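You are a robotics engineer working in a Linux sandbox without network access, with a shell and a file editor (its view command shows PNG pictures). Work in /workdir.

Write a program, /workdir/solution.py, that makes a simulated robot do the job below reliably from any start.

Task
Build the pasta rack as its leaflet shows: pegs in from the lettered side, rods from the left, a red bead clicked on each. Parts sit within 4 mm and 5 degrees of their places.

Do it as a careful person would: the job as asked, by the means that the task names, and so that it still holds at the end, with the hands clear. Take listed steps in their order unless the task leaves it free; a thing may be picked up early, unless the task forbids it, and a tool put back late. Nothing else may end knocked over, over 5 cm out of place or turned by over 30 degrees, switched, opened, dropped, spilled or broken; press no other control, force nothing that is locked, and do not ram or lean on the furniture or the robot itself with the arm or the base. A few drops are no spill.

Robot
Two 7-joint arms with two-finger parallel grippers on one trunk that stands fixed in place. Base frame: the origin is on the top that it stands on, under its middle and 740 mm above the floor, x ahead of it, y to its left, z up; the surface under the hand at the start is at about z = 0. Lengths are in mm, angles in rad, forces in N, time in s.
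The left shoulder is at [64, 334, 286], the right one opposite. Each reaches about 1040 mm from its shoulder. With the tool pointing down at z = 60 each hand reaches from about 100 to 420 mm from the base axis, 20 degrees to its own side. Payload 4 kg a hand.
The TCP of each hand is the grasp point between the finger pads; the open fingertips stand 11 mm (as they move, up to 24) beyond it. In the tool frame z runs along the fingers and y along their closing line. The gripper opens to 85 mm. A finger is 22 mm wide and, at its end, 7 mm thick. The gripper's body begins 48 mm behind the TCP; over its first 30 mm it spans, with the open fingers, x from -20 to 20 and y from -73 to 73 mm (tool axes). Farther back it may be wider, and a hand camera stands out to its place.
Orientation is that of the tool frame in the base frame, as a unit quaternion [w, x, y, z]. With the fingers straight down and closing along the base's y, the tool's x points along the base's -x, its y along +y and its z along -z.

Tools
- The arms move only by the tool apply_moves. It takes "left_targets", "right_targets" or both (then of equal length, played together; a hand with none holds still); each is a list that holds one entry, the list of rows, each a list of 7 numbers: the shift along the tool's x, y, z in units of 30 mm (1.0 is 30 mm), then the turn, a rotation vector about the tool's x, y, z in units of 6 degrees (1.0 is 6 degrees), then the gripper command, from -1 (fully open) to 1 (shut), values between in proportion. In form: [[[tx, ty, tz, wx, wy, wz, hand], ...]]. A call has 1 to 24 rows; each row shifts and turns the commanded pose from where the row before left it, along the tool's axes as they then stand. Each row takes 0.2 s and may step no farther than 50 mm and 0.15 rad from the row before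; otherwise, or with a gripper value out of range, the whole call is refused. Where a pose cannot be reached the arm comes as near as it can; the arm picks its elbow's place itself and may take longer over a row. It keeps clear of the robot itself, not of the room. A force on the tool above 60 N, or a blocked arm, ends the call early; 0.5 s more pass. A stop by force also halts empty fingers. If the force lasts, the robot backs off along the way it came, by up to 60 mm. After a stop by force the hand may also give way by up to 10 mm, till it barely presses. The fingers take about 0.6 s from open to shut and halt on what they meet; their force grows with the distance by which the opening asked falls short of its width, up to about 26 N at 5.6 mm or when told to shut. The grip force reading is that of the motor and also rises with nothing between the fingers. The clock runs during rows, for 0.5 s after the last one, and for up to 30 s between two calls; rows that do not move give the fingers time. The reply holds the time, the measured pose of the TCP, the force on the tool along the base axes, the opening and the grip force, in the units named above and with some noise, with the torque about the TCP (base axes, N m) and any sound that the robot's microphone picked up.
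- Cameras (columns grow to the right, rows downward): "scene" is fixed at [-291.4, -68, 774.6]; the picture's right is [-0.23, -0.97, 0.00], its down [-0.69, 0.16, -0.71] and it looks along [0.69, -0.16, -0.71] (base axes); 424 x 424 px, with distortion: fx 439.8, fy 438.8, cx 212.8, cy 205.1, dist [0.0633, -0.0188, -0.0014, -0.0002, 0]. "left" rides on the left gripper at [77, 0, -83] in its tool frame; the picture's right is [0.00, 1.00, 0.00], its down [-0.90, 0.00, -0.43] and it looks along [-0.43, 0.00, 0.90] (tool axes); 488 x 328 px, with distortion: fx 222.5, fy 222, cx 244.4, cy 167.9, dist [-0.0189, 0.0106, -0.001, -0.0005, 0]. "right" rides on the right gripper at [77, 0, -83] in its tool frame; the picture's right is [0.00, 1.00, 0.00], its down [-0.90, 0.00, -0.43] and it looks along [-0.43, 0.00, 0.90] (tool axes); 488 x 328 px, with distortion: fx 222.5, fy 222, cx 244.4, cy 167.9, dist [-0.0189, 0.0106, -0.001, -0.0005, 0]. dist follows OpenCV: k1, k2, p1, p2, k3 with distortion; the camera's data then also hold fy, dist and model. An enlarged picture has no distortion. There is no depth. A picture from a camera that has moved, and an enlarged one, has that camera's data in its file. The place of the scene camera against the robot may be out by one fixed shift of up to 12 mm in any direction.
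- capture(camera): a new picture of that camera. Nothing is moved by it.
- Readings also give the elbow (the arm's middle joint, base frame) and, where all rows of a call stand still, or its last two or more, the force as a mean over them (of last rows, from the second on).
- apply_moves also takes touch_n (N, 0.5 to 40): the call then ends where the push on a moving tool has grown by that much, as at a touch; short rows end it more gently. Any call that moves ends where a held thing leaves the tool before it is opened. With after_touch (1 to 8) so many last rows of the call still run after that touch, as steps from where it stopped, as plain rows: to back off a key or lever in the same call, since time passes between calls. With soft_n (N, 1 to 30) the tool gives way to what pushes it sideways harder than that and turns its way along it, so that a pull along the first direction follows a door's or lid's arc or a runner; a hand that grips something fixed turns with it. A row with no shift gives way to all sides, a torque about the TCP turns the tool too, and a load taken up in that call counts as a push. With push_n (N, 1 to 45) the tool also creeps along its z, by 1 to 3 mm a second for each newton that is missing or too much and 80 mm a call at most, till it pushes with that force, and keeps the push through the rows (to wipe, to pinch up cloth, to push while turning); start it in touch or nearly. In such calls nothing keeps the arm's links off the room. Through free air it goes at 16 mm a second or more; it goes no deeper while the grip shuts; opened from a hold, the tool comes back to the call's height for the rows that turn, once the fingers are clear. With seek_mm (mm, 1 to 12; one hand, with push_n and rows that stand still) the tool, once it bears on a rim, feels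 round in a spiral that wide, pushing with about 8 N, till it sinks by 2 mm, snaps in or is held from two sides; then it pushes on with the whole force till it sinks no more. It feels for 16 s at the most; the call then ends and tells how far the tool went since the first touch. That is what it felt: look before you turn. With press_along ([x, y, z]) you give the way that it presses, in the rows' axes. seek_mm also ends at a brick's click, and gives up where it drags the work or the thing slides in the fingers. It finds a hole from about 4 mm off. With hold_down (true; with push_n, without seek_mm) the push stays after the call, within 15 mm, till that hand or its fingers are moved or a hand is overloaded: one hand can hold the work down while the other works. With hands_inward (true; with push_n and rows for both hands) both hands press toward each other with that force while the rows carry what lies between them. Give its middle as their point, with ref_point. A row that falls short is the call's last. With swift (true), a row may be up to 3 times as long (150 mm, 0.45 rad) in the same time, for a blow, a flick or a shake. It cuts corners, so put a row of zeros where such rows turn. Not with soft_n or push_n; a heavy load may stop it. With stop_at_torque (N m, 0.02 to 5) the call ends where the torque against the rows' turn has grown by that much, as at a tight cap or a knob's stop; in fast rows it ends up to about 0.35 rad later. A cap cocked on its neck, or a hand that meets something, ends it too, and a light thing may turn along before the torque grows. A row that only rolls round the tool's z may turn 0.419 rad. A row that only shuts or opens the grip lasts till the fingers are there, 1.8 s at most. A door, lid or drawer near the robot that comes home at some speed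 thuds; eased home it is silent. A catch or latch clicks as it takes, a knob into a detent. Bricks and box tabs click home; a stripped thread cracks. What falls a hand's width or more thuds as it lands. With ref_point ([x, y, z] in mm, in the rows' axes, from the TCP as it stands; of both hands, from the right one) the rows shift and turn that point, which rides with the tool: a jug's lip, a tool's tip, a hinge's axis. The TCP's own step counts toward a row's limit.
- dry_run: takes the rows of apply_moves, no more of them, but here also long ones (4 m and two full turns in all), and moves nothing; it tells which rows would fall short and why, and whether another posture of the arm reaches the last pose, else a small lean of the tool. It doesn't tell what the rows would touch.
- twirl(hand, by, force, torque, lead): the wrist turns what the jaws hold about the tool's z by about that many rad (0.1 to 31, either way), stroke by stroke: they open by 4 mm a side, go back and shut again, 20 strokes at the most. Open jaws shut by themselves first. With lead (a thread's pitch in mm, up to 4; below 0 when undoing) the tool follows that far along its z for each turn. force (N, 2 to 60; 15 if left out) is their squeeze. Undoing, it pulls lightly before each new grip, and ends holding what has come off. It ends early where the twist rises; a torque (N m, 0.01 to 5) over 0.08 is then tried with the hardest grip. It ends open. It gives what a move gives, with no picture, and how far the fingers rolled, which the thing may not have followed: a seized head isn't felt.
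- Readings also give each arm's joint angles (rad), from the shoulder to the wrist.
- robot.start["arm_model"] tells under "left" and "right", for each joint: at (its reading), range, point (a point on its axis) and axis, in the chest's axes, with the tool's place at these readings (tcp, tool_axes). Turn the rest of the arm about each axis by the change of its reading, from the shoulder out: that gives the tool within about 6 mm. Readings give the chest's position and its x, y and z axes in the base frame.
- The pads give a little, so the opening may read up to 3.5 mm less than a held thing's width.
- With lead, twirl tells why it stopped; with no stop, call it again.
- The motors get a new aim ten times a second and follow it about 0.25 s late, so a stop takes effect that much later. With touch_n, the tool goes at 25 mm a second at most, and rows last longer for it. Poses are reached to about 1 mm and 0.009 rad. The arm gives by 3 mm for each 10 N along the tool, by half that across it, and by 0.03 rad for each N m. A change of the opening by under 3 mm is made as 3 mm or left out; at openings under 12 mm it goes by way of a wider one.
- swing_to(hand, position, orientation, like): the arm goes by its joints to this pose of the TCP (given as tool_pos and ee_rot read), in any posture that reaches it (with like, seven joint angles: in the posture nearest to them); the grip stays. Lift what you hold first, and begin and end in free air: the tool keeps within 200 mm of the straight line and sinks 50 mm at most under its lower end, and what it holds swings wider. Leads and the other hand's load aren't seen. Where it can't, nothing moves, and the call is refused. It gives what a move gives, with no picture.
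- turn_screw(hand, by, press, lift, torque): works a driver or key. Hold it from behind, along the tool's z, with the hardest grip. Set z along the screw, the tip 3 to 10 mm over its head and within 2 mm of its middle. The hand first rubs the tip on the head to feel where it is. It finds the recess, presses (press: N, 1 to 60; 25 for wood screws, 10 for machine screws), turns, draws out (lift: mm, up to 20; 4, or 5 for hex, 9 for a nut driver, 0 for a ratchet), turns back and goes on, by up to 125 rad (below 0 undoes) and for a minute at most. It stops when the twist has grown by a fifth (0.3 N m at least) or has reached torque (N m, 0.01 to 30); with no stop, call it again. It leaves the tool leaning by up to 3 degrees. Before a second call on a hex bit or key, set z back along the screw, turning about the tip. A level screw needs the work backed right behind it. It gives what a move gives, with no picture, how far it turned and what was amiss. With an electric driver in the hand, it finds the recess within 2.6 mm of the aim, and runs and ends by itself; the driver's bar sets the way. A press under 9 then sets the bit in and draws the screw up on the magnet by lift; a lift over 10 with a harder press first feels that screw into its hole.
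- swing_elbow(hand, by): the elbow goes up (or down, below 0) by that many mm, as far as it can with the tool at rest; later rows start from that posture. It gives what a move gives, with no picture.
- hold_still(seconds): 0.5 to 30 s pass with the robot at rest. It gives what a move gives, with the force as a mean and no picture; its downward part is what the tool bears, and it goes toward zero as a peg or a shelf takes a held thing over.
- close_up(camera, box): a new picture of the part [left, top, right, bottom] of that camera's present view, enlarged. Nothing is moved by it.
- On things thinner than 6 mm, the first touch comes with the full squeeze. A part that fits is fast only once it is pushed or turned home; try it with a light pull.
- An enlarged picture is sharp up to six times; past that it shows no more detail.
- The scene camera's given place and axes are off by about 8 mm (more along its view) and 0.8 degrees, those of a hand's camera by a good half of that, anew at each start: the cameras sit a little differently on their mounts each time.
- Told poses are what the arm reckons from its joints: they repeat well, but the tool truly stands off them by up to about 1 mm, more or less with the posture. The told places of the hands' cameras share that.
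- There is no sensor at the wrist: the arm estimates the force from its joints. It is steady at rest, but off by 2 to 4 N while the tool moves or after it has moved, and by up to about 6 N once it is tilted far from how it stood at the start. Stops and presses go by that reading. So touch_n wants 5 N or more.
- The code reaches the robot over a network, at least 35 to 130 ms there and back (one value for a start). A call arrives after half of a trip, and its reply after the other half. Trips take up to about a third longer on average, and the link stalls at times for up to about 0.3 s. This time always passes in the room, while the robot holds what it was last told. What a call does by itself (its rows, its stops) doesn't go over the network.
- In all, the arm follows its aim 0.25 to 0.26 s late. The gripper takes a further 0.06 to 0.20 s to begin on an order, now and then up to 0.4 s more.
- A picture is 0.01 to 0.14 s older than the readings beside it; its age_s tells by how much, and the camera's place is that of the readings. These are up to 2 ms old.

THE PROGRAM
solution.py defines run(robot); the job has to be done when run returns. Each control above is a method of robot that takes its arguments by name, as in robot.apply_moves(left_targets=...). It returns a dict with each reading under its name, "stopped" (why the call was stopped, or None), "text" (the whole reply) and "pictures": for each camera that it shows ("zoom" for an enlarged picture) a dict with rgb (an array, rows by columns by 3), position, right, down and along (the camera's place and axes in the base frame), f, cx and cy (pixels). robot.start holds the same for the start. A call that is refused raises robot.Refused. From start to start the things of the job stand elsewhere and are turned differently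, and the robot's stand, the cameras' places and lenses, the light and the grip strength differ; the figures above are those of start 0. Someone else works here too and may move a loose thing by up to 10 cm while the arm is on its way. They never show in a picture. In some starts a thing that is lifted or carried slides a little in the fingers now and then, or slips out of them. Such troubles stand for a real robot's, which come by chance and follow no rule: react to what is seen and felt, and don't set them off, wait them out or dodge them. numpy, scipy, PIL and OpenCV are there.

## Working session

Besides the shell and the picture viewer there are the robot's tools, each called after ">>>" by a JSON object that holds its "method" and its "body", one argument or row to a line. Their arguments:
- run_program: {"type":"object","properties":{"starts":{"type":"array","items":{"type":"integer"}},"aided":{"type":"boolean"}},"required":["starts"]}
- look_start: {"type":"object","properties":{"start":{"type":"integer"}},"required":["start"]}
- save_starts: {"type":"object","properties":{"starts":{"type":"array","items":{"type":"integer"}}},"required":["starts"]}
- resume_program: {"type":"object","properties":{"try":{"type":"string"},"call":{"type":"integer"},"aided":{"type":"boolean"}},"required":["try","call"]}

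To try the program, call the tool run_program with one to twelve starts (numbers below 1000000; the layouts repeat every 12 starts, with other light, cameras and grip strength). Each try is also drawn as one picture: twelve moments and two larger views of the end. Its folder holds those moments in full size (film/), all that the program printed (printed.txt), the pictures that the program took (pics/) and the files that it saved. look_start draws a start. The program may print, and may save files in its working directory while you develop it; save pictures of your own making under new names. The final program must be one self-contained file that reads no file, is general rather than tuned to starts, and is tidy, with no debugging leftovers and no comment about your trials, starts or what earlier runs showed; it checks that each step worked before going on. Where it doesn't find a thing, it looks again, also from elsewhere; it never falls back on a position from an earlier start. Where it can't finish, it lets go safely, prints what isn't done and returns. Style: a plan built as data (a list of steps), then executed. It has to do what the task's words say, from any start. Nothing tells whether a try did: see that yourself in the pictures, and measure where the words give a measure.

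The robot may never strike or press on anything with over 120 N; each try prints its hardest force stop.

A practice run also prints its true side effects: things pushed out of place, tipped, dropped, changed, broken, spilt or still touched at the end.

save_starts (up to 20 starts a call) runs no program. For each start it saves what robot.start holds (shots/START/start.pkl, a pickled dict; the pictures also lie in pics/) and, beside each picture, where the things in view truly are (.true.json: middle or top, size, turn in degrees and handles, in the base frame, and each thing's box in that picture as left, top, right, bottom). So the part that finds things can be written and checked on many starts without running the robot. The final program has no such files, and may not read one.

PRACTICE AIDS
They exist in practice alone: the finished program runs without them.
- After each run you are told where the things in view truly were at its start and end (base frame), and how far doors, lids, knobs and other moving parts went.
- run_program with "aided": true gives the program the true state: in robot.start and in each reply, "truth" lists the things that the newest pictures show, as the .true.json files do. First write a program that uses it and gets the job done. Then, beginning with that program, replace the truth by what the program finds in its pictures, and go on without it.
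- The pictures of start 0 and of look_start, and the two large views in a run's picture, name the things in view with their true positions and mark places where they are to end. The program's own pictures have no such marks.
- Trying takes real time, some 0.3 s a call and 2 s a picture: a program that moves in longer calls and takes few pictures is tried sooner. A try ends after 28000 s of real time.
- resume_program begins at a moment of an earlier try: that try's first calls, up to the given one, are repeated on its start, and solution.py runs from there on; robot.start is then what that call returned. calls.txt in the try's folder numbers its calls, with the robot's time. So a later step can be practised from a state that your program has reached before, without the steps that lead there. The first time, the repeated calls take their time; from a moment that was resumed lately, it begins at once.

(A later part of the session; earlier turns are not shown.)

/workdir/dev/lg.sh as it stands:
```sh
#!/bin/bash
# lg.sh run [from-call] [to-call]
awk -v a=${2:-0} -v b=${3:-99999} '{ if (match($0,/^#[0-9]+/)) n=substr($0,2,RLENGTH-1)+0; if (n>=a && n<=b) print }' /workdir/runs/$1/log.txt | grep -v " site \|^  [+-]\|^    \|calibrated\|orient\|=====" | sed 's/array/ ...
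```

```bash
cd /workdir; cat src/d_arms.py src/a_geometry.py
```

```text
# ------------------------------------------------------------------ the arms' kinematics and bulk

WRIST = 309.5
LIMIT_MARGIN = 0.12
TRUNK = np.array([(0, 0, 25, 55), (-75, 0, 80, 40), (-35, 0, 75, 35), (0, 0, 65, 45), (35, 0, 78, 30), (62, 0, 78, 30)]
                 + [(20 - 0.22 * z, 0, z, 24 + 0.02 * z) for z in range(110, 1300, 40)], float)
BEHIND_TRUNK = np.array([(-130 - 0.22 * z, 0, z, 150) for z in range(0, 1300, 160)], float)
BERTH, SHOULDER_EASE = 55.0, 5.0


def hand_balls(opening):
    """Balls (x, y, z, radius) in the tool's frame that fill the hand."""
    tip, pad = tip_reach(opening), opening / 2
    outer = np.array([0, 53.5 + 0.11 * opening, -64 - 0.22 * opening])
    knuckle, root = np.array([0, pad + 26, tip - 53]), np.array([0, 13, -78])
    finger = [(x, pad + 3.5, tip - 3.5, 3.8) for x in (-7.5, 0, 7.5)]
    finger += [(x, pad + 6.5, tip - z, 7.2) for x in (-4.5, 4.5) for z in (12, 22, 32)]
    finger += [(*(knuckle + (outer - knuckle) * s), 10.5) for s in (0, 0.25, 0.5, 0.75, 1)]
    finger += [(*(np.array([x, pad + 7.5, tip - 43]) * (1 - s) + s * (root + x * X)), 8)
               for x in (-9, 9) for s in (0, 0.25, 0.5)]
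    finger += [(0, pad + 16, tip - 49, 10), (0, 22, -72, 23), (64, 33, -151, 24), (-40, 12, -100, 23)]
    finger = np.array(finger, float)
    body = [(0, 0, -68, 23), (0, 0, -122, 48), (83, 0, -96, 25), (55, 0, -112, 15), (64, 0, -151, 22)]
    body += [(0, 0, z, 48) for z in (-165, -200, -235, -270)]
    return np.vstack([finger, finger * (1, -1, 1, 1), body])


def spin(axis, angles):
    K = np.cross(np.eye(3), axis)
    return np.eye(3) + np.sin(angles)[:, None, None] * K + (1 - np.cos(angles))[:, None, None] * (K @ K)


class Arm:
    """One arm's kinematics, for many postures at once."""

    def __init__(self, model, chest):
        self.at = np.array(model["at"])
        self.low, self.high = np.array(model["range"]).T
        self.axis = unit(np.array(model["axis"]) @ chest[:3, :3].T)
        self.point = carry(chest, model["point"])
        axes = Rotation.from_matrix(np.array(model["tool_axes"]).T).as_matrix()
        self.home = chest @ pose(model["tcp"], axes)
        self.shoulder = np.r_[self.point[0, :2], self.point[1, 2]]
        self.upper, self.fore = (np.linalg.norm(self.point[k + 2] - self.point[k]) for k in (1, 3))
        turns, _ = self.links(np.zeros((1, 7)))
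        upright = np.array([turns[k][0] @ self.axis[k] for k in range(7)])
        self.sense = np.sign([upright[k, 1 if k % 2 else 2] for k in range(7)])
        self.upright = self.tool(np.zeros((1, 7)))[0, :3, :3]
        self.column = np.array([(*self.shoulder[:2], z, 52) for z in range(20, 240, 35)] + [(*self.shoulder, 70)])

    def links(self, q):
        R, t, turns, shifts = np.eye(3)[None], np.zeros((1, 3)), [], []
        for k in range(7):
            step = spin(self.axis[k], q[:, k] - self.at[k])
            t = t + (R @ (self.point[k] - step @ self.point[k])[..., None])[..., 0]
            R = R @ step
            turns.append(R)
            shifts.append(t)
        return turns, shifts

    def tool(self, q, links=None):
        turns, shifts = links or self.links(q)
        T = np.tile(np.eye(4), (len(q), 1, 1))
        T[:, :3, :3], T[:, :3, 3] = turns[6], shifts[6]
        return T @ self.home

    def solve(self, T, q, rounds=6):
        """The postures nearest to q that put the tool at T, and which of them truly do."""
        for k in range(rounds + 1):
            turns, shifts = links = self.links(q)
            now = self.tool(q, links)
            error = np.hstack([(T[:3, 3] - now[:, :3, 3]) / 300,
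                               0.5 * np.cross(now[:, :3, :3], T[:3, :3], axis=-2).sum(-1)])
            if k == rounds or np.abs(error).max() < 3e-4:
                break
            axes = np.stack([R @ a for R, a in zip(turns, self.axis)], 1)
            points = np.stack([R @ p + t for R, t, p in zip(turns, shifts, self.point)], 1)
            J = np.concatenate([np.cross(axes, now[:, None, :3, 3] - points) / 300, axes], 2)
            pull = np.linalg.solve(J.transpose(0, 2, 1) @ J + 1e-3 * np.eye(6), error[..., None])
            q = q + np.clip((J @ pull)[..., 0], -0.3, 0.3)
        return q, (np.abs(error).max(1) < 3e-3) & (self.room(q) > 0)

    def room(self, q):
        """How far the postures stay from the joints' limits, beyond a margin."""
        return np.minimum(q - self.low, self.high - q).min(-1) - LIMIT_MARGIN

    def stretch(self, T):
        """How awkward the wrist's distance from the shoulder is: 0 at best, 1 at the limits."""
        span = np.linalg.norm(T[..., :3, 3] - WRIST * T[..., :3, 2] - self.shoulder, axis=-1)
        least = np.sqrt(self.upper ** 2 + self.fore ** 2 + 2 * self.upper * self.fore * np.cos(self.high[3] - LIMIT_MARGIN))
        most = self.upper + self.fore - 12
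        return ((2 * span - least - most) / (most - least)) ** 4

    def postures(self, T, swivels=(0, -20, 20, -40, 40, -65, 65)):
        """Postures for a tool pose, with the elbow swung by these angles from its highest place."""
        reach = T[:3, 3] - WRIST * T[:3, 2] - self.shoulder
        span = np.linalg.norm(reach)
        if not abs(self.upper - self.fore) + 20 < span < self.upper + self.fore - 12:
            return np.zeros((0, 7))
        axes = facing(X, reach, Z + 1e-3 * X)[:3, :3]
        ahead = (self.upper ** 2 - self.fore ** 2 + span ** 2) / (2 * span)
        swivel, shoulder, wrist = np.array(list(itertools.product(np.radians(swivels), (1, -1), (1, -1)))).T
        elbow = ahead * axes[:, 2] + np.sqrt(self.upper ** 2 - ahead ** 2) * (
            np.cos(swivel)[:, None] * axes[:, 0] + np.sin(swivel)[:, None] * axes[:, 1])
        R, angles = np.eye(3)[None], []
        for way, sign in ((elbow, shoulder), (reach - elbow, 1), (T[:3, :3] @ self.upright.T[:, 2], wrist)):
            local = (R.transpose(0, 2, 1) @ unit(way)[..., None])[..., 0]
            angles += [np.arctan2(sign * local[:, 1], sign * local[:, 0]), sign * np.arccos(np.clip(local[:, 2], -1, 1))]
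            R = R @ spin(Z, angles[-2]) @ spin(Y, angles[-1])
        rest = R.transpose(0, 2, 1) @ T[:3, :3] @ self.upright.T
        q = np.column_stack(angles + [np.arctan2(rest[:, 1, 0], rest[:, 0, 0])]) * self.sense
        q, good = self.solve(T, q[self.room(q) > -0.1]) if (self.room(q) > -0.1).any() else (q, np.zeros(len(q), bool))
        return q[good]

    def balls(self, q, tool_balls):
        """Centres and radii of the balls that fill the arm's links and what its tool bears."""
        turns, shifts = links = self.links(q)
        shoulder, elbow, wrist = (turns[k] @ self.point[k] + shifts[k] for k in (1, 3, 5))
        limbs = [shoulder + (elbow - shoulder) * s for s in np.linspace(0.15, 1, 7)]
        limbs += [elbow + (wrist - elbow) * s for s in np.linspace(0.2, 1, 6)]
        T = self.tool(q, links)
        borne = tool_balls[:, :3] @ T[:, :3, :3].transpose(0, 2, 1) + T[:, None, :3, 3]
        radii = np.r_[62, 56, 54, 54, 56, 62, 72, 60, 52, 48, 48, 50, 58, tool_balls[:, 3]]
        return np.concatenate([np.stack(limbs, 1), borne], 1), radii


LIMB_BALLS = 13


def box_gaps(box, centres, radii):
    """How far each ball stays from a placed box."""
    beyond = np.abs(carry(box[0], centres)) - box[1]
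    return np.linalg.norm(np.maximum(beyond, 0), axis=-1) + np.minimum(beyond.max(-1), 0) - radii


def ball_gaps(centres, radii, balls):
    """How far each ball stays from the nearest of some others."""
    square = (centres ** 2).sum(-1)[..., None] - 2 * centres @ balls[:, :3].T + (balls[:, :3] ** 2).sum(-1)
    return (np.sqrt(np.maximum(square, 0)) - balls[:, 3]).min(-1, initial=np.inf) - radii


class Space:
    """The room that one arm has among boxes, walls and other balls.

    Its tool bears the hand's balls and the load's; the load may touch the boxes called mates.
    """

    def __init__(self, arm, hand, load, boxes, mates, walls, others):
        self.arm, self.tool_balls, self.walls, self.others = arm, np.vstack([hand, load]), walls, others
        self.bare = LIMB_BALLS + len(hand)
        self.boxes = [(box, np.inf) for box in boxes] + [(box, self.bare) for box in mates]
        self.top = max((box[2][1][2] for box, _ in self.boxes), default=0)

    def surroundings(self, centres, radii, first=0):
        """For each set of balls, its least distance from the table, the walls and the boxes."""
        padded = radii + np.where(radii > 40, 10, 0)
        gaps = centres[..., 2] - radii + np.where(np.arange(len(radii)) + first < self.bare, 0.5, 6)
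        for normal, offset in self.walls:
            gaps = np.minimum(gaps, offset - centres @ normal - padded)
        rows, columns = np.nonzero(centres[..., 2] - padded < self.top + 30)
        near, size, least = centres[rows, columns], padded[columns], gaps[rows, columns]
        if len(near):
            reach = size[:, None] + 30
            lowest, highest = near - reach, near + reach
            bottom, top = lowest.min(0), highest.max(0)
            for box, limit in self.boxes:
                low, high = box[2]
                if (top > low).all() and (bottom < high).all():
                    close = np.nonzero(((highest > low) & (lowest < high)).all(1) & (columns + first < limit))[0]
                    least[close] = np.minimum(least[close], box_gaps(box, near[close], size[close]))
            gaps[rows, columns] = least
        return gaps.min(1)

    def tool_clearance(self, poses):
        """The clearance of the hand and its load alone, at each of the tool's poses."""
        poses = np.array(poses)
        centres = self.tool_balls[:, :3] @ poses[:, :3, :3].transpose(0, 2, 1) + poses[:, None, :3, 3]
        return self.surroundings(centres, self.tool_balls[:, 3], LIMB_BALLS)

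    def gaps(self, q):
        """For each posture, its distance from the things and from its own arm, and that from the rest of the robot."""
        centres, radii = self.arm.balls(q, self.tool_balls)
        own = np.linalg.norm(centres[:, LIMB_BALLS:, None] - centres[:, None, :8], axis=-1) - radii[:8]
        near = np.min([self.surroundings(centres, radii), (own.min(2) - radii[LIMB_BALLS:]).min(1),
                       ball_gaps(centres[:, 8:], radii[8:], self.arm.column).min(1) - 8], 0)
        others = ball_gaps(centres, radii, self.others) - 14
        others[:, :2] *= SHOULDER_EASE
        return np.column_stack([near, others.min(1)])

    def clearance(self, q):
        return np.minimum(self.gaps(q).min(1), 30)

    def hop(self, start, goal, longest):
        """The next posture on the way to goal: a swing may not dip far, and must be short near the rest of the robot."""
        for count in range(int(np.abs(goal - start).max() / longest) + 1, 50):
            q = np.linspace(start, start + (goal - start) / count, 9)
            tool, limbs = self.arm.tool(q)[:, 2, 3], self.arm.balls(q, NO_BALLS)[0][:, 6:, 2].min(1)
            ends = min(tool[0], tool[-1])
            roomy = np.abs(q[-1] - start).max() < 0.12 or self.gaps(q)[:, 1].min() > BERTH - 10
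            if roomy and tool.min() > ends - 25 and limbs.min() > min(ends + 5, limbs[0] - 30):
                break
        return goal if count == 1 else q[-1]

    def follow(self, poses, starts=None):
        """Postures along straight moves through the poses: (postures, step, joint), and a cost for each."""
        path = [poses[0]]
        for a, b in zip(poses, poses[1:]):
            far, angle = apart(a, b)
            count = int(max(far / 25, angle / 8)) + 1
            path += [glide(a, b, (k + 1) / count) for k in range(count)]
        q = self.arm.postures(poses[0]) if starts is None else starts
        trail, least = q[:, None][:, :0], np.full(len(q), np.inf)
        for T in path:
            if not len(q):
                break
            new, good = self.arm.solve(T, q)
            least = np.minimum(least, self.clearance(new))
            good &= (least > 0) & (np.abs(new - q).max(1) < 0.5)
            trail, q, least = np.concatenate([trail, new[:, None]], 1)[good], new[good], least[good]
        if not len(q):
            return trail, least
        strain = np.maximum(0.35 - self.arm.room(trail).min(1), 0) * 4
        strain += np.maximum(0.3 - np.abs(trail[..., 5]).min(1), 0) * 4 + np.maximum(0.6 - trail[..., 3].min(1), 0) * 4
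        return trail, strain + np.maximum(12 - least, 0) * 0.15 + np.abs(trail[:, -1] - trail[:, 0]).max(1) * 0.5

    def route(self, start, goal, random, margins=(22, BERTH), known=None):
        """Postures from start to goal with clear straight swings between them, or None."""
        ends = np.array([start, goal])
        spare = np.minimum(self.gaps(ends) - 1.5, margins)

        def clear(a, b):
            q = np.linspace(a, b, int(np.abs(b - a).max() / 0.035) + 2)
            away = np.abs(q[:, None] - ends).max(2, keepdims=True)
            needed = np.minimum((spare + 60 * np.maximum(away - 0.05, 0)).min(1), margins)
            return all((self.gaps(q[k::4]) >= needed[k::4]).all() for k in (2, 0, 1, 3) if len(q) > k)

        for way in ([start, goal], known):
            if way and all(clear(a, b) for a, b in zip(way, way[1:])):
                return way
        trees = [[[start]], [[goal]]]
        low, high = self.arm.low + LIMIT_MARGIN, self.arm.high - LIMIT_MARGIN
        for attempt in range(700):
            mine, theirs = trees[attempt % 2], trees[1 - attempt % 2]
            aim = np.clip(start + (goal - start) * random.random() + random.normal(0, 0.25 + attempt / 400, 7), low, high)
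            trail = min(mine, key=lambda t: np.linalg.norm(t[-1] - aim))
            new = trail[-1] + (aim - trail[-1]) * min(1, 0.6 / np.linalg.norm(aim - trail[-1]))
            if clear(trail[-1], new):
                mine.append(trail + [new])
                link = min(theirs, key=lambda t: np.linalg.norm(t[-1] - new))
                if clear(new, link[-1]):
                    way = (trail + [new] + link[::-1])[::1 if attempt % 2 == 0 else -1]
                    return shorten(way, clear, random)
        return None


def glide(A, B, share):
    """The pose part of the way along a straight, evenly turning move."""
    return pose(A[:3, 3] + (B[:3, 3] - A[:3, 3]) * share, between(A, B, share)[:3, :3])


def shorten(way, clear, random):
    for _ in range(12):
        k = 0
        while k < len(way) - 2:
            if clear(way[k], way[k + 2]):
                del way[k + 1]
            else:
                k += 1
        if len(way) > 2:
            k = random.integers(1, len(way) - 1)
            new = way[k] + (way[k - 1] + way[k + 1] - 2 * way[k]) * 0.2
            if clear(way[k - 1], new) and clear(new, way[k + 1]):
                way[k] = new
    return way


def placed_boxes(shape, T, margin=0.0):
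    """A shape's boxes as the clearance test wants them."""
    boxes = []
    for centre, half in shape.boxes:
        frame, extent = T @ pose(centre), np.abs(T[:3, :3]) @ (half + margin)
        boxes.append((inv(frame), half + margin, (frame[:3, 3] - extent, frame[:3, 3] + extent)))
    return boxes


def boxes_of(things):
    return [box for thing in things for box in placed_boxes(thing.shape, thing.T)]


def filling_balls(load):
    """Balls that fill a load: a thing and its pose in the tool's frame."""
    balls = [np.zeros((0, 4))]
    for centre, half in load[0].shape.boxes if load else ():
        radius = min(half.min(), 15)
        spacing = max(radius, 8) * (1 if np.median(half) < 40 else 2.5)
        axes = [np.linspace(radius - h, h - radius, int(np.ceil((h - radius) / spacing)) + 1) for h in half]
        points = carry(load[1], centre + np.array(list(itertools.product(*axes))))
        balls.append(np.column_stack([points, np.full(len(points), radius)]))
    return np.vstack(balls)
"""Builds the pasta rack: posts, pegs, cross bars, rods and beads, in the leaflet's order.

Lengths are in mm and poses are 4 x 4 matrices. In the foot's frame x runs from left to right
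as seen from the lettered side, y away from that side and z up.
"""
import functools
import itertools
from collections import Counter, namedtuple

import cv2
import numpy as np
from scipy.spatial.transform import Rotation

HANDS = ("left", "right")
X, Y, Z = np.eye(3)
NO_BALLS = np.zeros((0, 4))


class Trouble(Exception):
    """A step went wrong in a way that another attempt may mend."""


# ------------------------------------------------------------------ geometry

def unit(v):
    v = np.asarray(v, float)
    return v / np.linalg.norm(v, axis=-1, keepdims=True)


def pose(position=(0, 0, 0), axes=None):
    T = np.eye(4)
    T[:3, 3] = position
    if axes is not None:
        T[:3, :3] = axes
    return T


def shift(x=0.0, y=0.0, z=0.0):
    return pose((x, y, z))


def turn(axis, degrees):
    return pose(axes=cv2.Rodrigues(np.asarray(axis, float) * np.radians(degrees))[0])


def twist(d):
    """The pose for three shifts and a rotation vector in degrees."""
    return pose(d[:3], cv2.Rodrigues(np.radians(d[3:]))[0])


def untwist(T):
    return np.r_[T[:3, 3], np.degrees(Rotation.from_matrix(T[:3, :3]).as_rotvec())]


def inv(T):
    return pose(-T[:3, :3].T @ T[:3, 3], T[:3, :3].T)


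def carry(T, points):
    return np.asarray(points, float) @ T[:3, :3].T + T[:3, 3]


def moved(T, by):
    """T shifted along the base's axes."""
    return pose(by) @ T


def facing(position, z, x):
    """A pose with its z along z and its x as near to x as can be."""
    z = unit(z)
    x = unit(x - z * np.dot(x, z))
    return pose(position, np.column_stack([x, np.cross(z, x), z]))


def between(A, B, share):
    d = untwist(inv(A) @ B)
    return A @ twist(d * share)


def apart(A, B):
    """Distance in mm and angle in degrees from one pose to another."""
    d = untwist(inv(A) @ B)
    return np.linalg.norm(d[:3]), np.linalg.norm(d[3:])


def heading(v):
    return np.degrees(np.arctan2(v[1], v[0]))


def on_table(x, y, yaw, z=0.0):
    return shift(x, y, z) @ turn(Z, yaw)


def other(hand):
    return HANDS[1 - HANDS.index(hand)]
```

```bash
cd /workdir; cat src/e_rig.py
```

```text
# ------------------------------------------------------------------ driving the robot

OPEN, LONGEST_HOP = 85.0, 0.9
Way = namedtuple("Way", "hand poses trail cost")


class Rig:
    """The robot's arms and cameras, and what is known of the things round them."""

    def __init__(self, robot):
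        self.robot, self.reading, self.heard = robot, robot.start, ""
        chest = pose(robot.start["chest position"], Rotation.from_matrix(np.array(robot.start["chest axes"]).T).as_matrix())
        self.arms = {hand: Arm(robot.start["arm_model"][hand], chest) for hand in HANDS}
        self.mounts = {hand: Loose(np.eye(4), (5, 5, 12, 0.6, 0.6, 0.6)) for hand in HANDS}
        self.lens = {hand: inv(self.tool(hand)) @ View(robot.start["pictures"][hand], None).told for hand in HANDS}
        for lens in self.lens.values():
            lens[1, 3] = 0.0
        self.aim = {hand: self.tool(hand) for hand in HANDS}
        self.bias = {hand: np.eye(4) for hand in HANDS}
        self.asked = {hand: OPEN for hand in HANDS}
        self.load = {hand: None for hand in HANDS}
        self.things, self.walls, self.edges, self.busy = [], [], [], set()
        self.random = np.random.default_rng(0)

    # readings

    def tool(self, hand):
        w, x, y, z = self.reading[hand + "_ee_rot"]
        return pose(self.reading[hand + "_tool_pos"], Rotation.from_quat([x, y, z, w]).as_matrix())

    def sighted(self, hand):
        """The tool's pose as its camera reckons it."""
        return self.tool(hand) @ self.bias[hand]

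    def joints(self, hand):
        return np.array(self.reading[hand + "_joint angles"])

    def opening(self, hand):
        return self.reading[hand + "_grip_width"]

    def force(self, hand):
        return np.array(self.reading[hand + "_wrist_force"])

    def call(self, name, **arguments):
        self.reading = getattr(self.robot, name)(**arguments)
        self.heard += "".join(line for line in self.reading["text"].splitlines() if line.startswith("heard"))
        return self.reading["stopped"]

    # room

    def body(self, hand, q=None):
        """The balls that fill an arm with its load, as it stands or in the given postures."""
        q = self.joints(hand)[None] if q is None else q
        borne = np.vstack([hand_balls(self.opening(hand)), filling_balls(self.load[hand])])
        centres, radii = self.arms[hand].balls(q, borne)
        return np.column_stack([centres.reshape(-1, 3), np.tile(radii, len(q))])

    def fixed(self, hand):
        """The other arm's balls, if it is busy and can't make room."""
        return self.body(other(hand)) if other(hand) in self.busy else NO_BALLS

    def space(self, hand, opening=None, load=None, things=None, mates=(), partner=NO_BALLS):
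        """The room for one arm among things; partner holds the other arm's balls, if it is to count."""
        held = [entry[0] for entry in (load, *self.load.values()) if entry]
        things = [thing for thing in (self.things if things is None else things) if thing not in held]
        boxes, touched = (boxes_of(thing for thing in things if (thing in mates) == wanted) for wanted in (False, True))
        column = self.arms[other(hand)].column
        others = [TRUNK, BEHIND_TRUNK, column, column[-1] + (0, 0, 45, -5), partner]
        opening = self.opening(hand) if opening is None else opening
        return Space(self.arms[hand], hand_balls(opening), filling_balls(load), boxes, touched, self.walls, np.vstack(others))

    def way(self, hand, poses, space, starts=None):
        """The best posture for straight moves through the poses, or None."""
        trail, cost = space.follow(poses, starts)
        if not len(trail):
            return None
        arm = self.arms[hand]
        elbow = arm.balls(trail[:, 0], np.zeros((0, 4)))[0][:, 6]
        cost = cost + (arm.shoulder[2] + arm.upper - elbow[:, 2]) / 300
        cost = cost + 0.3 * np.abs(trail[:, 0] - self.joints(hand)).max(1) + 0.1 * np.abs(trail[:, 0, [0, 2, 4]]).sum(1)
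        return Way(hand, poses, trail[cost.argmin()], cost.min())

    # moves

    def rows(self, hand, poses, step, count=None):
        rows, now = [], self.aim[hand]
        for target in poses:
            far, angle = apart(now, target)
            steps, start = count or int(max(far / step, angle / min(6, step / 4))) + 1, now
            for k in range(steps):
                new = glide(start, target, (k + 1) / steps)
                d = untwist(inv(now) @ new)
                rows.append(([float(v) for v in np.r_[d[:3] / 30, d[3:] / 6, 1 - 2 * self.asked[hand] / OPEN]], new))
                now = new
        return rows

    def play(self, rows, **options):
        """Plays each hand's rows together, and tells why they were stopped, if they were."""
        for k in range(0, len(next(iter(rows.values()))), 24):
            targets = {hand + "_targets": [[row for row, _ in part[k:k + 24]]] for hand, part in rows.items()}
            stopped = self.call("apply_moves", **targets, **options)
            for hand, part in rows.items():
                aim = part[k:k + 24][-1][1]
                astray = stopped or "push_n" in options or apart(aim, self.tool(hand))[0] > 15
                self.aim[hand] = self.tool(hand) if astray else aim
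            if stopped and "left the tool" in stopped:
                raise Trouble("a part slipped out of the fingers")
            if stopped:
                return stopped
        return None

    def slide(self, hand, *poses, step=30, **options):
        """Moves the tool straight through the poses."""
        return self.play({hand: self.rows(hand, poses, step)}, **options)

    def trimmed(self, hand, T):
        """The aim that brings the tool, as its camera reckons it, to T."""
        return T @ inv(self.bias[hand])

    def settle(self, hand, T, point):
        """Moves the tool to T, and shifts it till a point that rides on it is where T puts it."""
        aim = self.trimmed(hand, T)
        for _ in range(4):
            self.slide(hand, aim, step=6)
            error = carry(T, point) - carry(self.sighted(hand), point)
            if np.linalg.norm(error) < 0.55:
                break
            aim = moved(aim, np.clip(error, -3, 3) * 0.8)
        return self.aim[hand]

    def grip(self, hand, opening):
        self.asked[hand] = opening
        self.play({hand: self.rows(hand, [self.aim[hand]], 30)})
        return self.opening(hand)

    def swing(self, hand, T, q):
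        x, y, z, w = Rotation.from_matrix(T[:3, :3]).as_quat()
        stopped = self.call("swing_to", hand=hand, position=[float(v) for v in T[:3, 3]],
                            orientation=[float(v) for v in (w, x, y, z)], like=[float(v) for v in q])
        self.aim[hand] = self.tool(hand) if stopped else T
        return stopped

    def crowding(self, hand, q, balls):
        """How much an arm, in a posture, is in the way of the balls."""
        body = self.body(hand, q[None])
        gaps = ball_gaps(body[:, :3], body[:, 3], balls)
        return np.maximum(BERTH + 15 - gaps[2:], 0).max() + 10 * np.maximum(15 - gaps, 0).max()

    def travel(self, way, clear=NO_BALLS):
        """Takes an arm through free air to a way's first pose; the other arm makes room for it and for the balls given."""
        hand, partner, route = way.hand, other(way.hand), None
        if partner not in self.busy:
            route = self.space(hand, load=self.load[hand]).route(self.joints(hand), way.trail[0], self.random)
            swept = [np.linspace(a, b, int(np.abs(b - a).max() / 0.12) + 2) for a, b in zip(route or [], (route or [])[1:])]
            needed = np.vstack([self.body(hand, way.trail[::2]), clear])
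            self.park(partner, needed, self.body(hand, np.vstack(swept)) if swept else NO_BALLS)
        if not self.reach(hand, way.trail[0], way.poses[0], route):
            raise Trouble("no clear route for the %s arm" % hand)

    def park(self, hand, needed=None, wanted=NO_BALLS):
        """Puts an arm up, out of the way of the needed balls and, if it can be, of the wanted ones; unless it is so already."""
        arm, now = self.arms[hand], self.joints(hand)
        choices = np.array([(a, b * sign, 0 if sign > 0 else np.sign(now[2]) * 2.8, c, now[4] / 2, d, now[6])
                            for a in np.linspace(-2.8, 2.8, 15) for b in (-0.6, -0.3, 0.15, 0.5) for sign in (1, -1)
                            for c in (0.9, 1.5) for d in (1.2, -1.2)])
        space = self.space(hand, load=self.load[hand], partner=self.body(other(hand)))

        def cost(q):
            crowding = 0 if needed is None else self.crowding(hand, q, needed) + min(self.crowding(hand, q, wanted), 60)
            return crowding / 6 + np.abs(q - now).max() + 0.3 * np.abs(q - now).sum()

        if needed is None or cost(now) > 1:
            choices = choices[(space.clearance(choices) > 29) & (arm.tool(choices)[:, 2, 3] > 400)]
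            for q in sorted([*choices] + [now] * (needed is not None), key=cost)[:6]:
                if q is now or self.reach(hand, q, arm.tool(q[None])[0]):
                    return
            raise Trouble("no place to rest the %s arm" % hand)

    def reach(self, hand, q, end, route=None):
        """Brings an arm to a posture, by the given route if that is clear; tells whether it got there."""
        for margins in ((22, BERTH), (22, 20), (12, 8)):
            space = self.space(hand, load=self.load[hand], partner=self.body(other(hand)))
            route = space.route(self.joints(hand), q, self.random, margins, route)
            if route and self.follow(hand, route, end, space):
                return True
            route = None
        return False

    def follow(self, hand, route, end, space):
        """Swings along a route in hops, shorter ones where they are refused; tells whether the arm kept to it."""
        arm, now, longest = self.arms[hand], route[0], LONGEST_HOP
        for corner in route[1:]:
            while now is not corner:
                q = space.hop(now, corner, longest)
                try:
                    stopped = self.swing(hand, end if q is route[-1] else arm.tool(q[None])[0], q)
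                except self.robot.Refused:
                    note("refused", self, hand, q)
                    longest = min(np.abs(q - now).max() / 1.9, 0.25)
                    if longest < 0.03:
                        return False
                    continue
                if stopped:
                    raise Trouble("the %s arm was stopped on its way: %s" % (hand, stopped))
                if np.abs(self.joints(hand) - q).max() > 0.25: note("astray", self, hand, q)
                if np.abs(self.joints(hand) - q).max() > 0.5:
                    return False
                now, longest = q, min(1.3 * longest, LONGEST_HOP)
        return True

    # pictures

    def view(self, picture, hand):
        """The view for a picture just taken, by a hand's camera or else by the fixed one."""
        balls = [self.body(h)[:LIMB_BALLS if h == hand else None] for h in HANDS] + [TRUNK] + [arm.column for arm in self.arms.values()]
        if hand not in HANDS:
            return View(picture, Loose(pose(), np.zeros(6)), balls=np.vstack(balls))
        view = View(picture, self.mounts[hand], hand, self.lens[hand], self.opening(hand), np.vstack(balls))
        self.bias[hand] = shift(*(inv(self.tool(hand)) @ view.tool)[:3, 3])
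        return view

    def would_see(self, hand, points, opening, load=None):
        """Which points, given in the tool's frame, the hand's camera sees past its fingers and its load."""
        lens, whole = self.lens[hand] @ self.mounts[hand].T, View(self.robot.start["pictures"][hand], None)
        shows = whole.inside(whole.pixels(carry(inv(lens), points)), 15)
        boxes = finger_boxes(opening) + (placed_boxes(load[0].shape, load[1]) if load else [])
        return shows & ~behind_boxes(lens[:3, 3], points, boxes, 1.5)

    def look(self, hand, points=None, border=15):
        """A picture from a hand's camera, enlarged to the given points with a border in mm."""
        if points is not None:
            whole = View(self.robot.start["pictures"][hand], None)
            points = np.linspace(points, np.mean(points, 0), 6).reshape(-1, 3)
            seen = carry(inv(self.tool(hand) @ self.lens[hand] @ self.mounts[hand].T), points)
            uv = whole.pixels(seen)
            uv, pad = uv[uv[:, 0] > -1e3], border * whole.f[0] / max(np.median(seen[:, 2]), 50)
            if len(uv):
                size = np.array([whole.width, whole.height])
                low, high = np.clip(uv.min(0) - pad, 0, size), np.clip(uv.max(0) + pad, 0, size)
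                span = size * np.clip(((high - low) / size).max(), 0.2, 1)
                low = np.clip((low + high - span) / 2, 0, size - span)
                if span[0] < 0.9 * size[0]:
                    box = [int(v) for v in np.r_[low, low + span]]
                    return self.view(self.robot.close_up(camera=hand, box=box)["pictures"]["zoom"], hand)
        return self.view(self.robot.capture(camera=hand)["pictures"][hand], hand)

    def eye(self, hand):
        return carry(self.tool(hand), self.lens[hand][:3, 3])

    def in_view(self, hand, T, q, points, balls):
        """Whether the hand's camera would see all the points from the tool pose T, past the robot and the leaflet."""
        eye = carry(T, self.lens[hand][:3, 3])
        balls = [balls, TRUNK] + [arm.column for arm in self.arms.values()] + ([] if q is None else [self.body(hand, q[None])[:LIMB_BALLS]])
        hidden = behind_balls(eye, points, np.vstack(balls)) | behind_boxes(eye, points, boxes_of(t for t in self.things if t.kind == "leaflet"))
        return not hidden.any() and self.would_see(hand, carry(inv(T), points), self.opening(hand), self.load[hand]).all()

    def vantage(self, hand, points, distances, slopes=(45, 60, 75, 89), avoid=NO_BALLS, dislike=lambda axes, along: 0):
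        """The way to a pose from which the hand's camera sees the points, or None.

        dislike rates the camera's axes and its lines of sight, many at once; the arm keeps clear of the balls to avoid.
        """
        fixed, now, middle = self.fixed(hand), self.tool(hand), (points.min(0) + points.max(0)) / 2
        space = self.space(hand, load=self.load[hand], partner=np.vstack([fixed, avoid + (0, 0, 0, 10)]))
        eyes = [(turn(Z, bearing) @ turn(Y, 90 + slope), distance) for slope in slopes for distance in distances
                for bearing in range(0, 360, 30 if slope < 80 else 360)]
        aims = [(turn(Z, roll) @ turn(X, -14) @ turn(Y, aside) @ inv(self.lens[hand] @ self.mounts[hand].T), abs(aside) / 100)
                for roll in range(0, 360, 45) for aside in (0, -24, 24)]
        poses = np.array([pose(middle) @ T @ shift(z=-distance) for T, distance in eyes])[:, None] @ np.array([T for T, _ in aims])
        costs = np.add.outer([distance / min(distances) for _, distance in eyes], [cost for _, cost in aims])
        poses, stretch, ways = poses.reshape(-1, 4, 4), self.arms[hand].stretch(poses).ravel(), []
        costs = costs.ravel() + stretch + np.linalg.norm(poses[:, :3, 3] - now[:3, 3], axis=1) / 600
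        costs += (3 - (poses[:, :3, :3] * now[:3, :3]).sum((1, 2))) / 5 + dislike((poses @ self.lens[hand])[:, :3, :3], unit(
            middle - (poses @ self.lens[hand])[:, :3, 3]))
        usable = np.nonzero((stretch < 1) & (costs < 50))[0]
        usable = usable[space.tool_clearance(poses[usable]) > 20] if len(usable) else usable
        for k in usable[np.argsort(costs[usable])]:
            way = self.in_view(hand, poses[k], None, points, fixed) and self.way(hand, [poses[k]], space)
            if way and self.in_view(hand, poses[k], way.trail[0], points, fixed):
                ways.append(way._replace(cost=way.cost + 2 * costs[k]))
            if len(ways) == 6:
                break
        return min(ways, key=lambda way: way.cost, default=None)

    def watch(self, hand, points, distances, **options):
        """Brings the hand's camera to where it sees the points, and tells whether there is such a place."""
        way = self.vantage(hand, points, distances, **options)
        if not way:
            return False
        lines = np.linspace(points, carry(way.poses[0], self.lens[hand][:3, 3]), 8).reshape(-1, 3)
        self.travel(way, np.column_stack([lines, np.full(len(lines), 10)]))
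        self.call("hold_still", seconds=0.5)
        return True
```

```bash
cd /workdir; grep -n "TROUBLE\|STEP" runs/042_start49/log.txt | cut -c1-140 | head -40; echo; grep -n "TROUBLE\|STEP" runs/042_start59/log.txt | cut -c1-140 | head -40
```

```text
2:#0 STEP look at the table survey 0.0
41:#95 STEP foot stand 207.1
79:#173 STEP left post sink 366.1
93:#203 STEP right post sink 416.0
106:#232 STEP left peg thread 463.0
143:#289 STEP right peg thread 524.0
170:#334 TROUBLE the foot is not where it was
172:#339 TROUBLE something unknown lies in the hand's way
174:#344 TROUBLE something unknown lies in the hand's way
195:#408 STEP right peg thread 706.0
227:#474 STEP left cross bar sink 789.1
240:#500 TROUBLE the left post is not where it was
254:#521 STEP left cross bar sink 845.2
270:#555 STEP right cross bar sink 887.2
287:#592 STEP rod 1 thread 936.5
325:#673 TROUBLE no rod can be brought to its seat
338:#683 STEP rod 1 thread 1176.1
375:#758 TROUBLE no rod can be brought to its seat
386:#770 STEP rod 1 thread 1397.6
423:#849 TROUBLE no rod can be brought to its seat
434:#858 STEP rod 1 thread 1625.7
471:#936 TROUBLE no rod can be brought to its seat
484:#953 STEP rod 1 thread 1866.9
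521:#1031 TROUBLE no rod can be brought to its seat
532:#1042 STEP rod 1 thread 2095.6
569:#1114 TROUBLE no rod can be brought to its seat
580:#1125 STEP rod 1 thread 2306.0
617:#1201 TROUBLE no rod can be brought to its seat
628:#1212 STEP rod 1 thread 2529.7
665:#1284 TROUBLE no rod can be brought to its seat

2:#0 STEP look at the table survey 0.0
43:#161 STEP foot stand 312.5
63:#204 STEP left post sink 412.9
76:#240 STEP right post sink 464.5
98:#292 STEP left peg thread 553.7
183:#445 TROUBLE left peg does not go into the foot
193:#470 STEP left peg thread 718.2
216:#510 STEP right peg thread 765.2
248:#584 STEP left cross bar sink 853.5
262:#609 STEP right cross bar sink 887.6
263:#609 TROUBLE no bar can be brought to its seat
276:#621 STEP right cross bar sink 922.2
277:#621 TROUBLE no bar can be brought to its seat
288:#635 STEP right cross bar sink 960.0
289:#635 TROUBLE no bar can be brought to its seat
300:#648 STEP right cross bar sink 996.0
301:#648 TROUBLE no bar can be brought to its seat
312:#661 STEP right cross bar sink 1032.1
313:#661 TROUBLE no bar can be brought to its seat
324:#675 STEP right cross bar sink 1070.7
325:#675 TROUBLE no bar can be brought to its seat
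336:#689 STEP right cross bar sink 1106.9
337:#689 TROUBLE no bar can be brought to its seat
348:#703 STEP right cross bar sink 1144.1
349:#703 TROUBLE no bar can be brought to its seat
```

```bash
cd /workdir; W=200 dev/lg.sh 042_start49 232 500
```

```text
#232 measure post sup 0.98 0.98 n 86 [ 0.07 -0.03 -0.01 0.12 0.45 -0. ] 
#232 seated right post (True, ([ 0.07, -0.03, -0.01, 0.12, 0.45, -0. ]), ([ 0.07, -0.03, -0.01, 0.12, 0.45, -0. ]))
#232 STEP left peg thread 463.0
#232 fetch left peg ('left', 27, ([ 10., 18., -21.]), ([ 380., -275., 8.]))
#238 measure peg sup 1.00 1.00 n 161 [-0.96 -1.54 -0. 0. 0. 0.2 ] 
#239 ground (0, '')
#242 grip t=479.5 pos [ 348.1 -263.3 29.3] F [ 1. -0.5 2.4] open 15.6 23.1 
#244 lifted t=481.8 pos [ 347.7 -263.1 98.9] F [-0.8 -0.6 0.4] open 15.6 23.0 
#245 held peg sup 0.99 0.97 n 113 [ 0.18 -0.17 0. 0.23 0.02 -0.41] 
#251 ground (0, '')
#252 measure foot sup 0.85 0.84 n 160 [-1.95 -3.67 0. 0. 0. -0.37] 
#254 measure foot sup 0.74 0.64 n 144 [-0.14 0.48 0. 0. 0. -0.19] 
#255 held peg sup 1.00 0.99 n 113 [ 0.18 -0.07 0. 0.2 0.02 -0.37] 
#258 pushed t=494.6 pos [255.4 200.7 51.3] F [-1.4 -2. -2.1] open 15.6 22.7 
#259 measure foot sup 0.68 0.57 n 114 [ 8.3 -1.71 0. 0. 0. -1.39] WIDE
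#259 inside [12. 1.07 52.93]
#261 measure foot sup 0.78 0.76 n 158 [-1.18 1.94 0. 0. 0. -0.84] 
#262 measure foot sup 0.74 0.72 n 166 [-0.38 0.07 0. 0. 0. -0.15] 
#264 measure foot sup 0.76 0.68 n 158 [ 0.45 -0.96 0. 0. 0. 0.23] 
#265 held peg sup 0.99 0.98 n 113 [ 0.36 -0.08 -0.26 0.22 0.06 -0.41] 
#270 pushed t=505.0 pos [264.3 204.5 50. ] F [-1.4 -1.3 -1.4] open 15.6 23.0 
#271 measure foot sup 0.82 0.80 n 98 [ 6.89 5.7 0. 0. 0. -2.37] WIDE
#271 inside [12. -1.12 55.12]
#273 measure foot sup 0.78 0.75 n 163 [-1.77 -2.68 0. 0. 0. -0.45] 
#274 measure foot sup 0.73 0.69 n 164 [-0.15 -0.96 0. 0. 0. 0.22] 
#276 measure foot sup 0.74 0.66 n 150 [-0.02 0.42 0. 0. 0. -0.25] 
#277 held peg sup 0.99 0.98 n 113 [ 0.54 -0.07 -0.52 0.2 0.11 -0.38] 
#281 pushed t=515.1 pos [275. 213.4 48.8] F [ 2.6 -1.1 -0.6] open 15.6 23.4 
#282 measure foot sup 0.74 0.62 n 127 [ 1.1 -2.64 0. 0. 0. 0.47] 
#282 inside [12. 12.2 41.8]
#283 pushed t=517.2 pos [287.4 214.2 48.3] F [ 1.8 -1.3 -2.6] open 15.6 22.4 
#284 measure foot sup 0.87 0.63 n 134 [0.67 0.18 0. 0. 0. 0.56] 
#284 inside [25.2 25.49 28.51]
#285 pushed t=520.1 pos [316.4 215.9 49.2] F [ 2. -1.5 -0.9] open 15.6 22.7 
#286 measure foot sup 0.86 0.72 n 107 [ 0.54 0.36 0. 0. 0. -0.51] 
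#286 inside [54. 52.84 1.16]
#289 measure peg sup 1.00 1.00 n 75 [-3.28 -5.79 -1.68 0.02 0.13 0. ] WIDE
#289 seated left peg (True, ([-3.28, -5.79, -1.68, 0.02, 0.13, 0. ]), ([-3.28, -5.79, -1.68, 0.02, 0.13, 0. ]))
#289 STEP right peg thread 524.0
#289 fetch right peg ('left', 0, ([ 14., 12., -14.]), ([ 237., -266., 8.]))
#298 measure peg sup 0.98 0.95 n 170 [-0.51 -1.39 0. 0. 0. 0.2 ] 
#299 ground (0, '')
#302 grip t=540.2 pos [ 210.4 -259.2 26.1] F [-1.5 0.1 1.2] open 15.6 22.9 
#304 lifted t=543.6 pos [ 210.5 -259.3 95.7] F [-0.8 -0.8 0.7] open 15.6 22.9 
#305 held peg sup 0.99 0.98 n 129 [-0.25 0.16 0.25 -0.01 0.03 -0.01] 
#309 ground (0, '')
#310 measure foot sup 0.83 0.54 n 159 [ 0.49 -0.45 0. 0. 0. -0.36] 
#312 measure foot sup 0.82 0.49 n 220 [-0.3 0.21 0. 0. 0. -0.04] 
#313 held peg sup 0.99 0.93 n 129 [-0.19 0.16 0.09 -0.01 0.05 0.03] 
#316 pushed t=554.0 pos [301.2 -13.9 53.3] F [-3.1 -0.6 -2.4] open 15.6 23.0 
#317 measure foot sup 0.85 0.58 n 171 [6.5 2.9 0. 0. 0. 2.58] WIDE
#317 inside [12. -0.14 54.14]
#319 measure foot sup 0.84 0.53 n 205 [-0.19 0.89 0. 0. 0. 0.06] 
#320 measure foot sup 0.81 0.53 n 221 [ 0.03 -0.07 0. 0. 0. -0.02] 
#322 measure foot sup 0.77 0.43 n 218 [ 0.06 -0.33 0. 0. 0. -0.07] 
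#323 held peg sup 1.00 1.00 n 129 [-0.18 0.15 0.06 -0.01 0.05 0.05] 
#327 pushed t=563.7 pos [314.5 -12.9 52.4] F [-0.3 -1.3 0.6] open 15.6 22.6 
#328 measure foot sup 0.85 0.68 n 203 [ 0.39 -0.41 0. 0. 0. 0.25] 
#328 inside [12. 11.84 42.16]
#329 pushed t=566.5 pos [326.8 -11.4 52.7] F [-1.8 1.1 -3.5] open 15.6 23.1 
#330 measure foot sup 0.78 0.65 n 170 [ 0.03 -0.11 0. 0. 0. 0.1 ] 
#330 inside [24.84 23.84 30.16]
#331 pushed t=569.5 pos [355.8 -9. 54. ] F [-3. -3.4 -3.9] open 15.6 23.0 
#332 measure foot sup 0.17 0.04 n 305 [ 0.68 -0.32 0. 0. 0. 0.7 ] 
#334 measure foot sup 0.08 0.02 n 205 [0.21 0.19 0. 0. 0. 0.21] 
#334 TROUBLE the foot is not where it was
#339 ground (291, ([ 234., -228., 8.]))
#339 TROUBLE something unknown lies in the hand's way
#344 ground (513, ([ 487., -143., 8.]))
#344 TROUBLE something unknown lies in the hand's way
#350 ground (0, '')
#352 put t=602.9 pos [ 220.3 -340. 27.4] F [-1.7 2. 4.7] open 15.6 22.4 
#355 measure peg sup 0.99 0.97 n 170 [-0.9 -1.5 -0. 0. 0. -0.25] 
#364 gone bar (([ 285.16, -180.49, 21.5 ]), Fit(support=(0.042289911476371164), weakest=(0.04022348771074463), count=556))
#381 measure foot sup 0.08 0.00 n 559 [-0.86 3.4 0. 0. 0. -0.35] 
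#386 measure foot sup 0.06 0.01 n 386 [ 0.23 -0.44 0. 0. 0. 0.24] 
#392 measure foot sup 0.06 0.01 n 556 [-0.94 -0.4 0. 0. 0. -0.28] 
#406 measure peg sup 1.00 0.99 n 56 [-0.17 0.57 0.39 0.39 0.13 -0. ] 
#406 seated left peg (True, ([-0.17, 0.57, 0.39, 0.39, 0.13, 0. ]), ([-0.17, 0.57, 0.39, 0.39, 0.13, 0. ]))
#407 measure post sup 0.94 0.85 n 162 [-0.02 0.26 0.22 0.03 -0.01 -0.13] 
#407 seated right post (True, ([-0.02, 0.26, 0.22, 0.03, -0.01, -0.13]), ([-0.02, 0.26, 0.22, 0.03, -0.01, -0.13]))
#408 measure post sup 1.00 0.98 n 162 [ 0.05 0.51 0.05 0.05 -0.07 0.35] 
#408 seated left post (True, ([ 0.05, 0.51, 0.05, 0.05, -0.07, 0.35]), ([ 0.05, 0.51, 0.05, 0.05, -0.07, 0.35]))
#408 STEP right peg thread 706.0
#408 move ('peg', 'left', 0, ([ 239., -362., 8.]), ([ 240., -360., 8.]))
#417 measure peg sup 0.97 0.92 n 173 [-0.09 -0.1 0. 0. 0. -0.03] 
#418 ground (0, '')
#421 grip t=730.6 pos [ 220.6 -340.7 25.4] F [-1.5 -1.6 1.8] open 15.6 22.9 
#423 lifted t=733.1 pos [ 220.5 -340.7 95.4] F [-1.8 -0.1 -0.2] open 15.6 22.9 
#424 held peg sup 0.98 0.96 n 131 [-0.37 0.26 0.71 -0.01 0. 0.11] 
#431 ground (0, '')
#433 put t=744.2 pos [ 234.2 -331.5 25.6] F [-1.1 -0.9 2.2] open 15.6 22.6 
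#436 measure peg sup 1.00 0.99 n 171 [-2.05 0.22 0. 0. 0. 0.17] 
#436 fetch right peg ('left', 27, ([ 19., -7., -21.]), ([ 238., -360., 8.]))
#446 measure peg sup 0.98 0.97 n 151 [ 0.6 -0.1 -0. 0. 0. -0.24] 
#447 ground (0, '')
#450 grip t=766.6 pos [ 232.1 -324.7 28.2] F [-2. -0.7 2.3] open 16.0 22.9 
#452 lifted t=769.0 pos [ 232.2 -323.9 98.8] F [-2.8 -2.3 1.6] open 16.0 22.5 
#453 held peg sup 1.00 1.00 n 86 [-0.15 0.15 -0.04 0.02 -0.04 0.08] 
#459 ground (0, '')
#460 measure foot sup 0.99 0.99 n 117 [-0.05 -2.26 0. 0. 0. -0.11] 
#462 measure foot sup 0.97 0.80 n 129 [0.06 0.38 0. 0. 0. 0.14] 
#463 held peg sup 1.00 1.00 n 86 [-0.15 0.1 -0.04 0.04 -0.07 0.1 ] 
#466 pushed t=783.0 pos [ 424.3 -180. 57.8] F [-1.2 -1.7 0.6] open 16.0 22.9 
#467 measure foot sup 0.97 0.84 n 141 [-0.09 0.25 0. 0. 0. 0.12] 
#467 inside [12. 12.18 41.82]
#468 pushed t=784.5 pos [ 434.1 -171.9 57.2] F [-2. -2.1 0.7] open 16.0 23.0 
#469 measure foot sup 0.97 0.86 n 146 [ 0.55 0.02 0. 0. 0. -0.07] 
#469 inside [25.18 25.09 28.91]
#470 pushed t=786.7 pos [ 456.5 -155.3 57.2] F [ 1.3 -1.6 -1.1] open 16.0 23.0 
#471 measure foot sup 0.91 0.77 n 146 [ 0.6 -0.6 0. 0. 0. -0.37] 
#471 inside [54. 53.34 0.66]
#474 measure peg sup 0.98 0.95 n 69 [-1.67 -0.09 -0.44 -0.04 0.11 -0. ] WIDE
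#474 seated right peg (True, ([-1.67, -0.09, -0.44, -0.04, 0.11, -0. ]), ([-1.67, -0.09, -0.44, -0.04, 0.11, -0. ]))
#474 STEP left cross bar sink 789.1
#474 fetch left cross bar ('left', 15, ([-0., 9., 41.]), ([ 288., -231., 22.]))
#481 measure bar sup 1.00 1.00 n 137 [-0.81 -2.59 -0. 0. 0. -0.07] 
#482 ground (0, '')
#485 grip t=801.5 pos [ 296.7 -234.2 41.4] F [-1.6 -0.7 1.2] open 28.1 22.7 
#487 lifted t=804.0 pos [ 296.9 -233.2 111.5] F [ 0.6 -2.6 -2.7] open 28.1 22.9 
#488 held bar sup 1.00 1.00 n 107 [ 0.05 0.3 0.39 0.08 -0.03 0.04] 
#491 measure post sup 0.97 0.92 n 125 [ 0.14 -0.14 -0.03 0.16 -0.21 0.66] 
#492 held bar sup 0.97 0.95 n 107 [0.06 0.29 0.32 0.08 0.06 0.02] 
#495 sink 7.6 t=813.2 pos [368.7 58. 280.8] F [ 1.1 0.9 -0.7] open 28.1 23.0 | TOUCH8 | []
#496 sink 1.8 t=814.5 pos [368.6 56.5 275. ] F [2.2 0.9 9.9] open 28.1 22.3 
#497 held bar sup 0.85 0.44 n 107 [-0.32 0.04 -0.7 -0.04 30.75 0.1 ] WIDE
#500 hidden ('post', 0)
#500 TROUBLE the left post is not where it was
```

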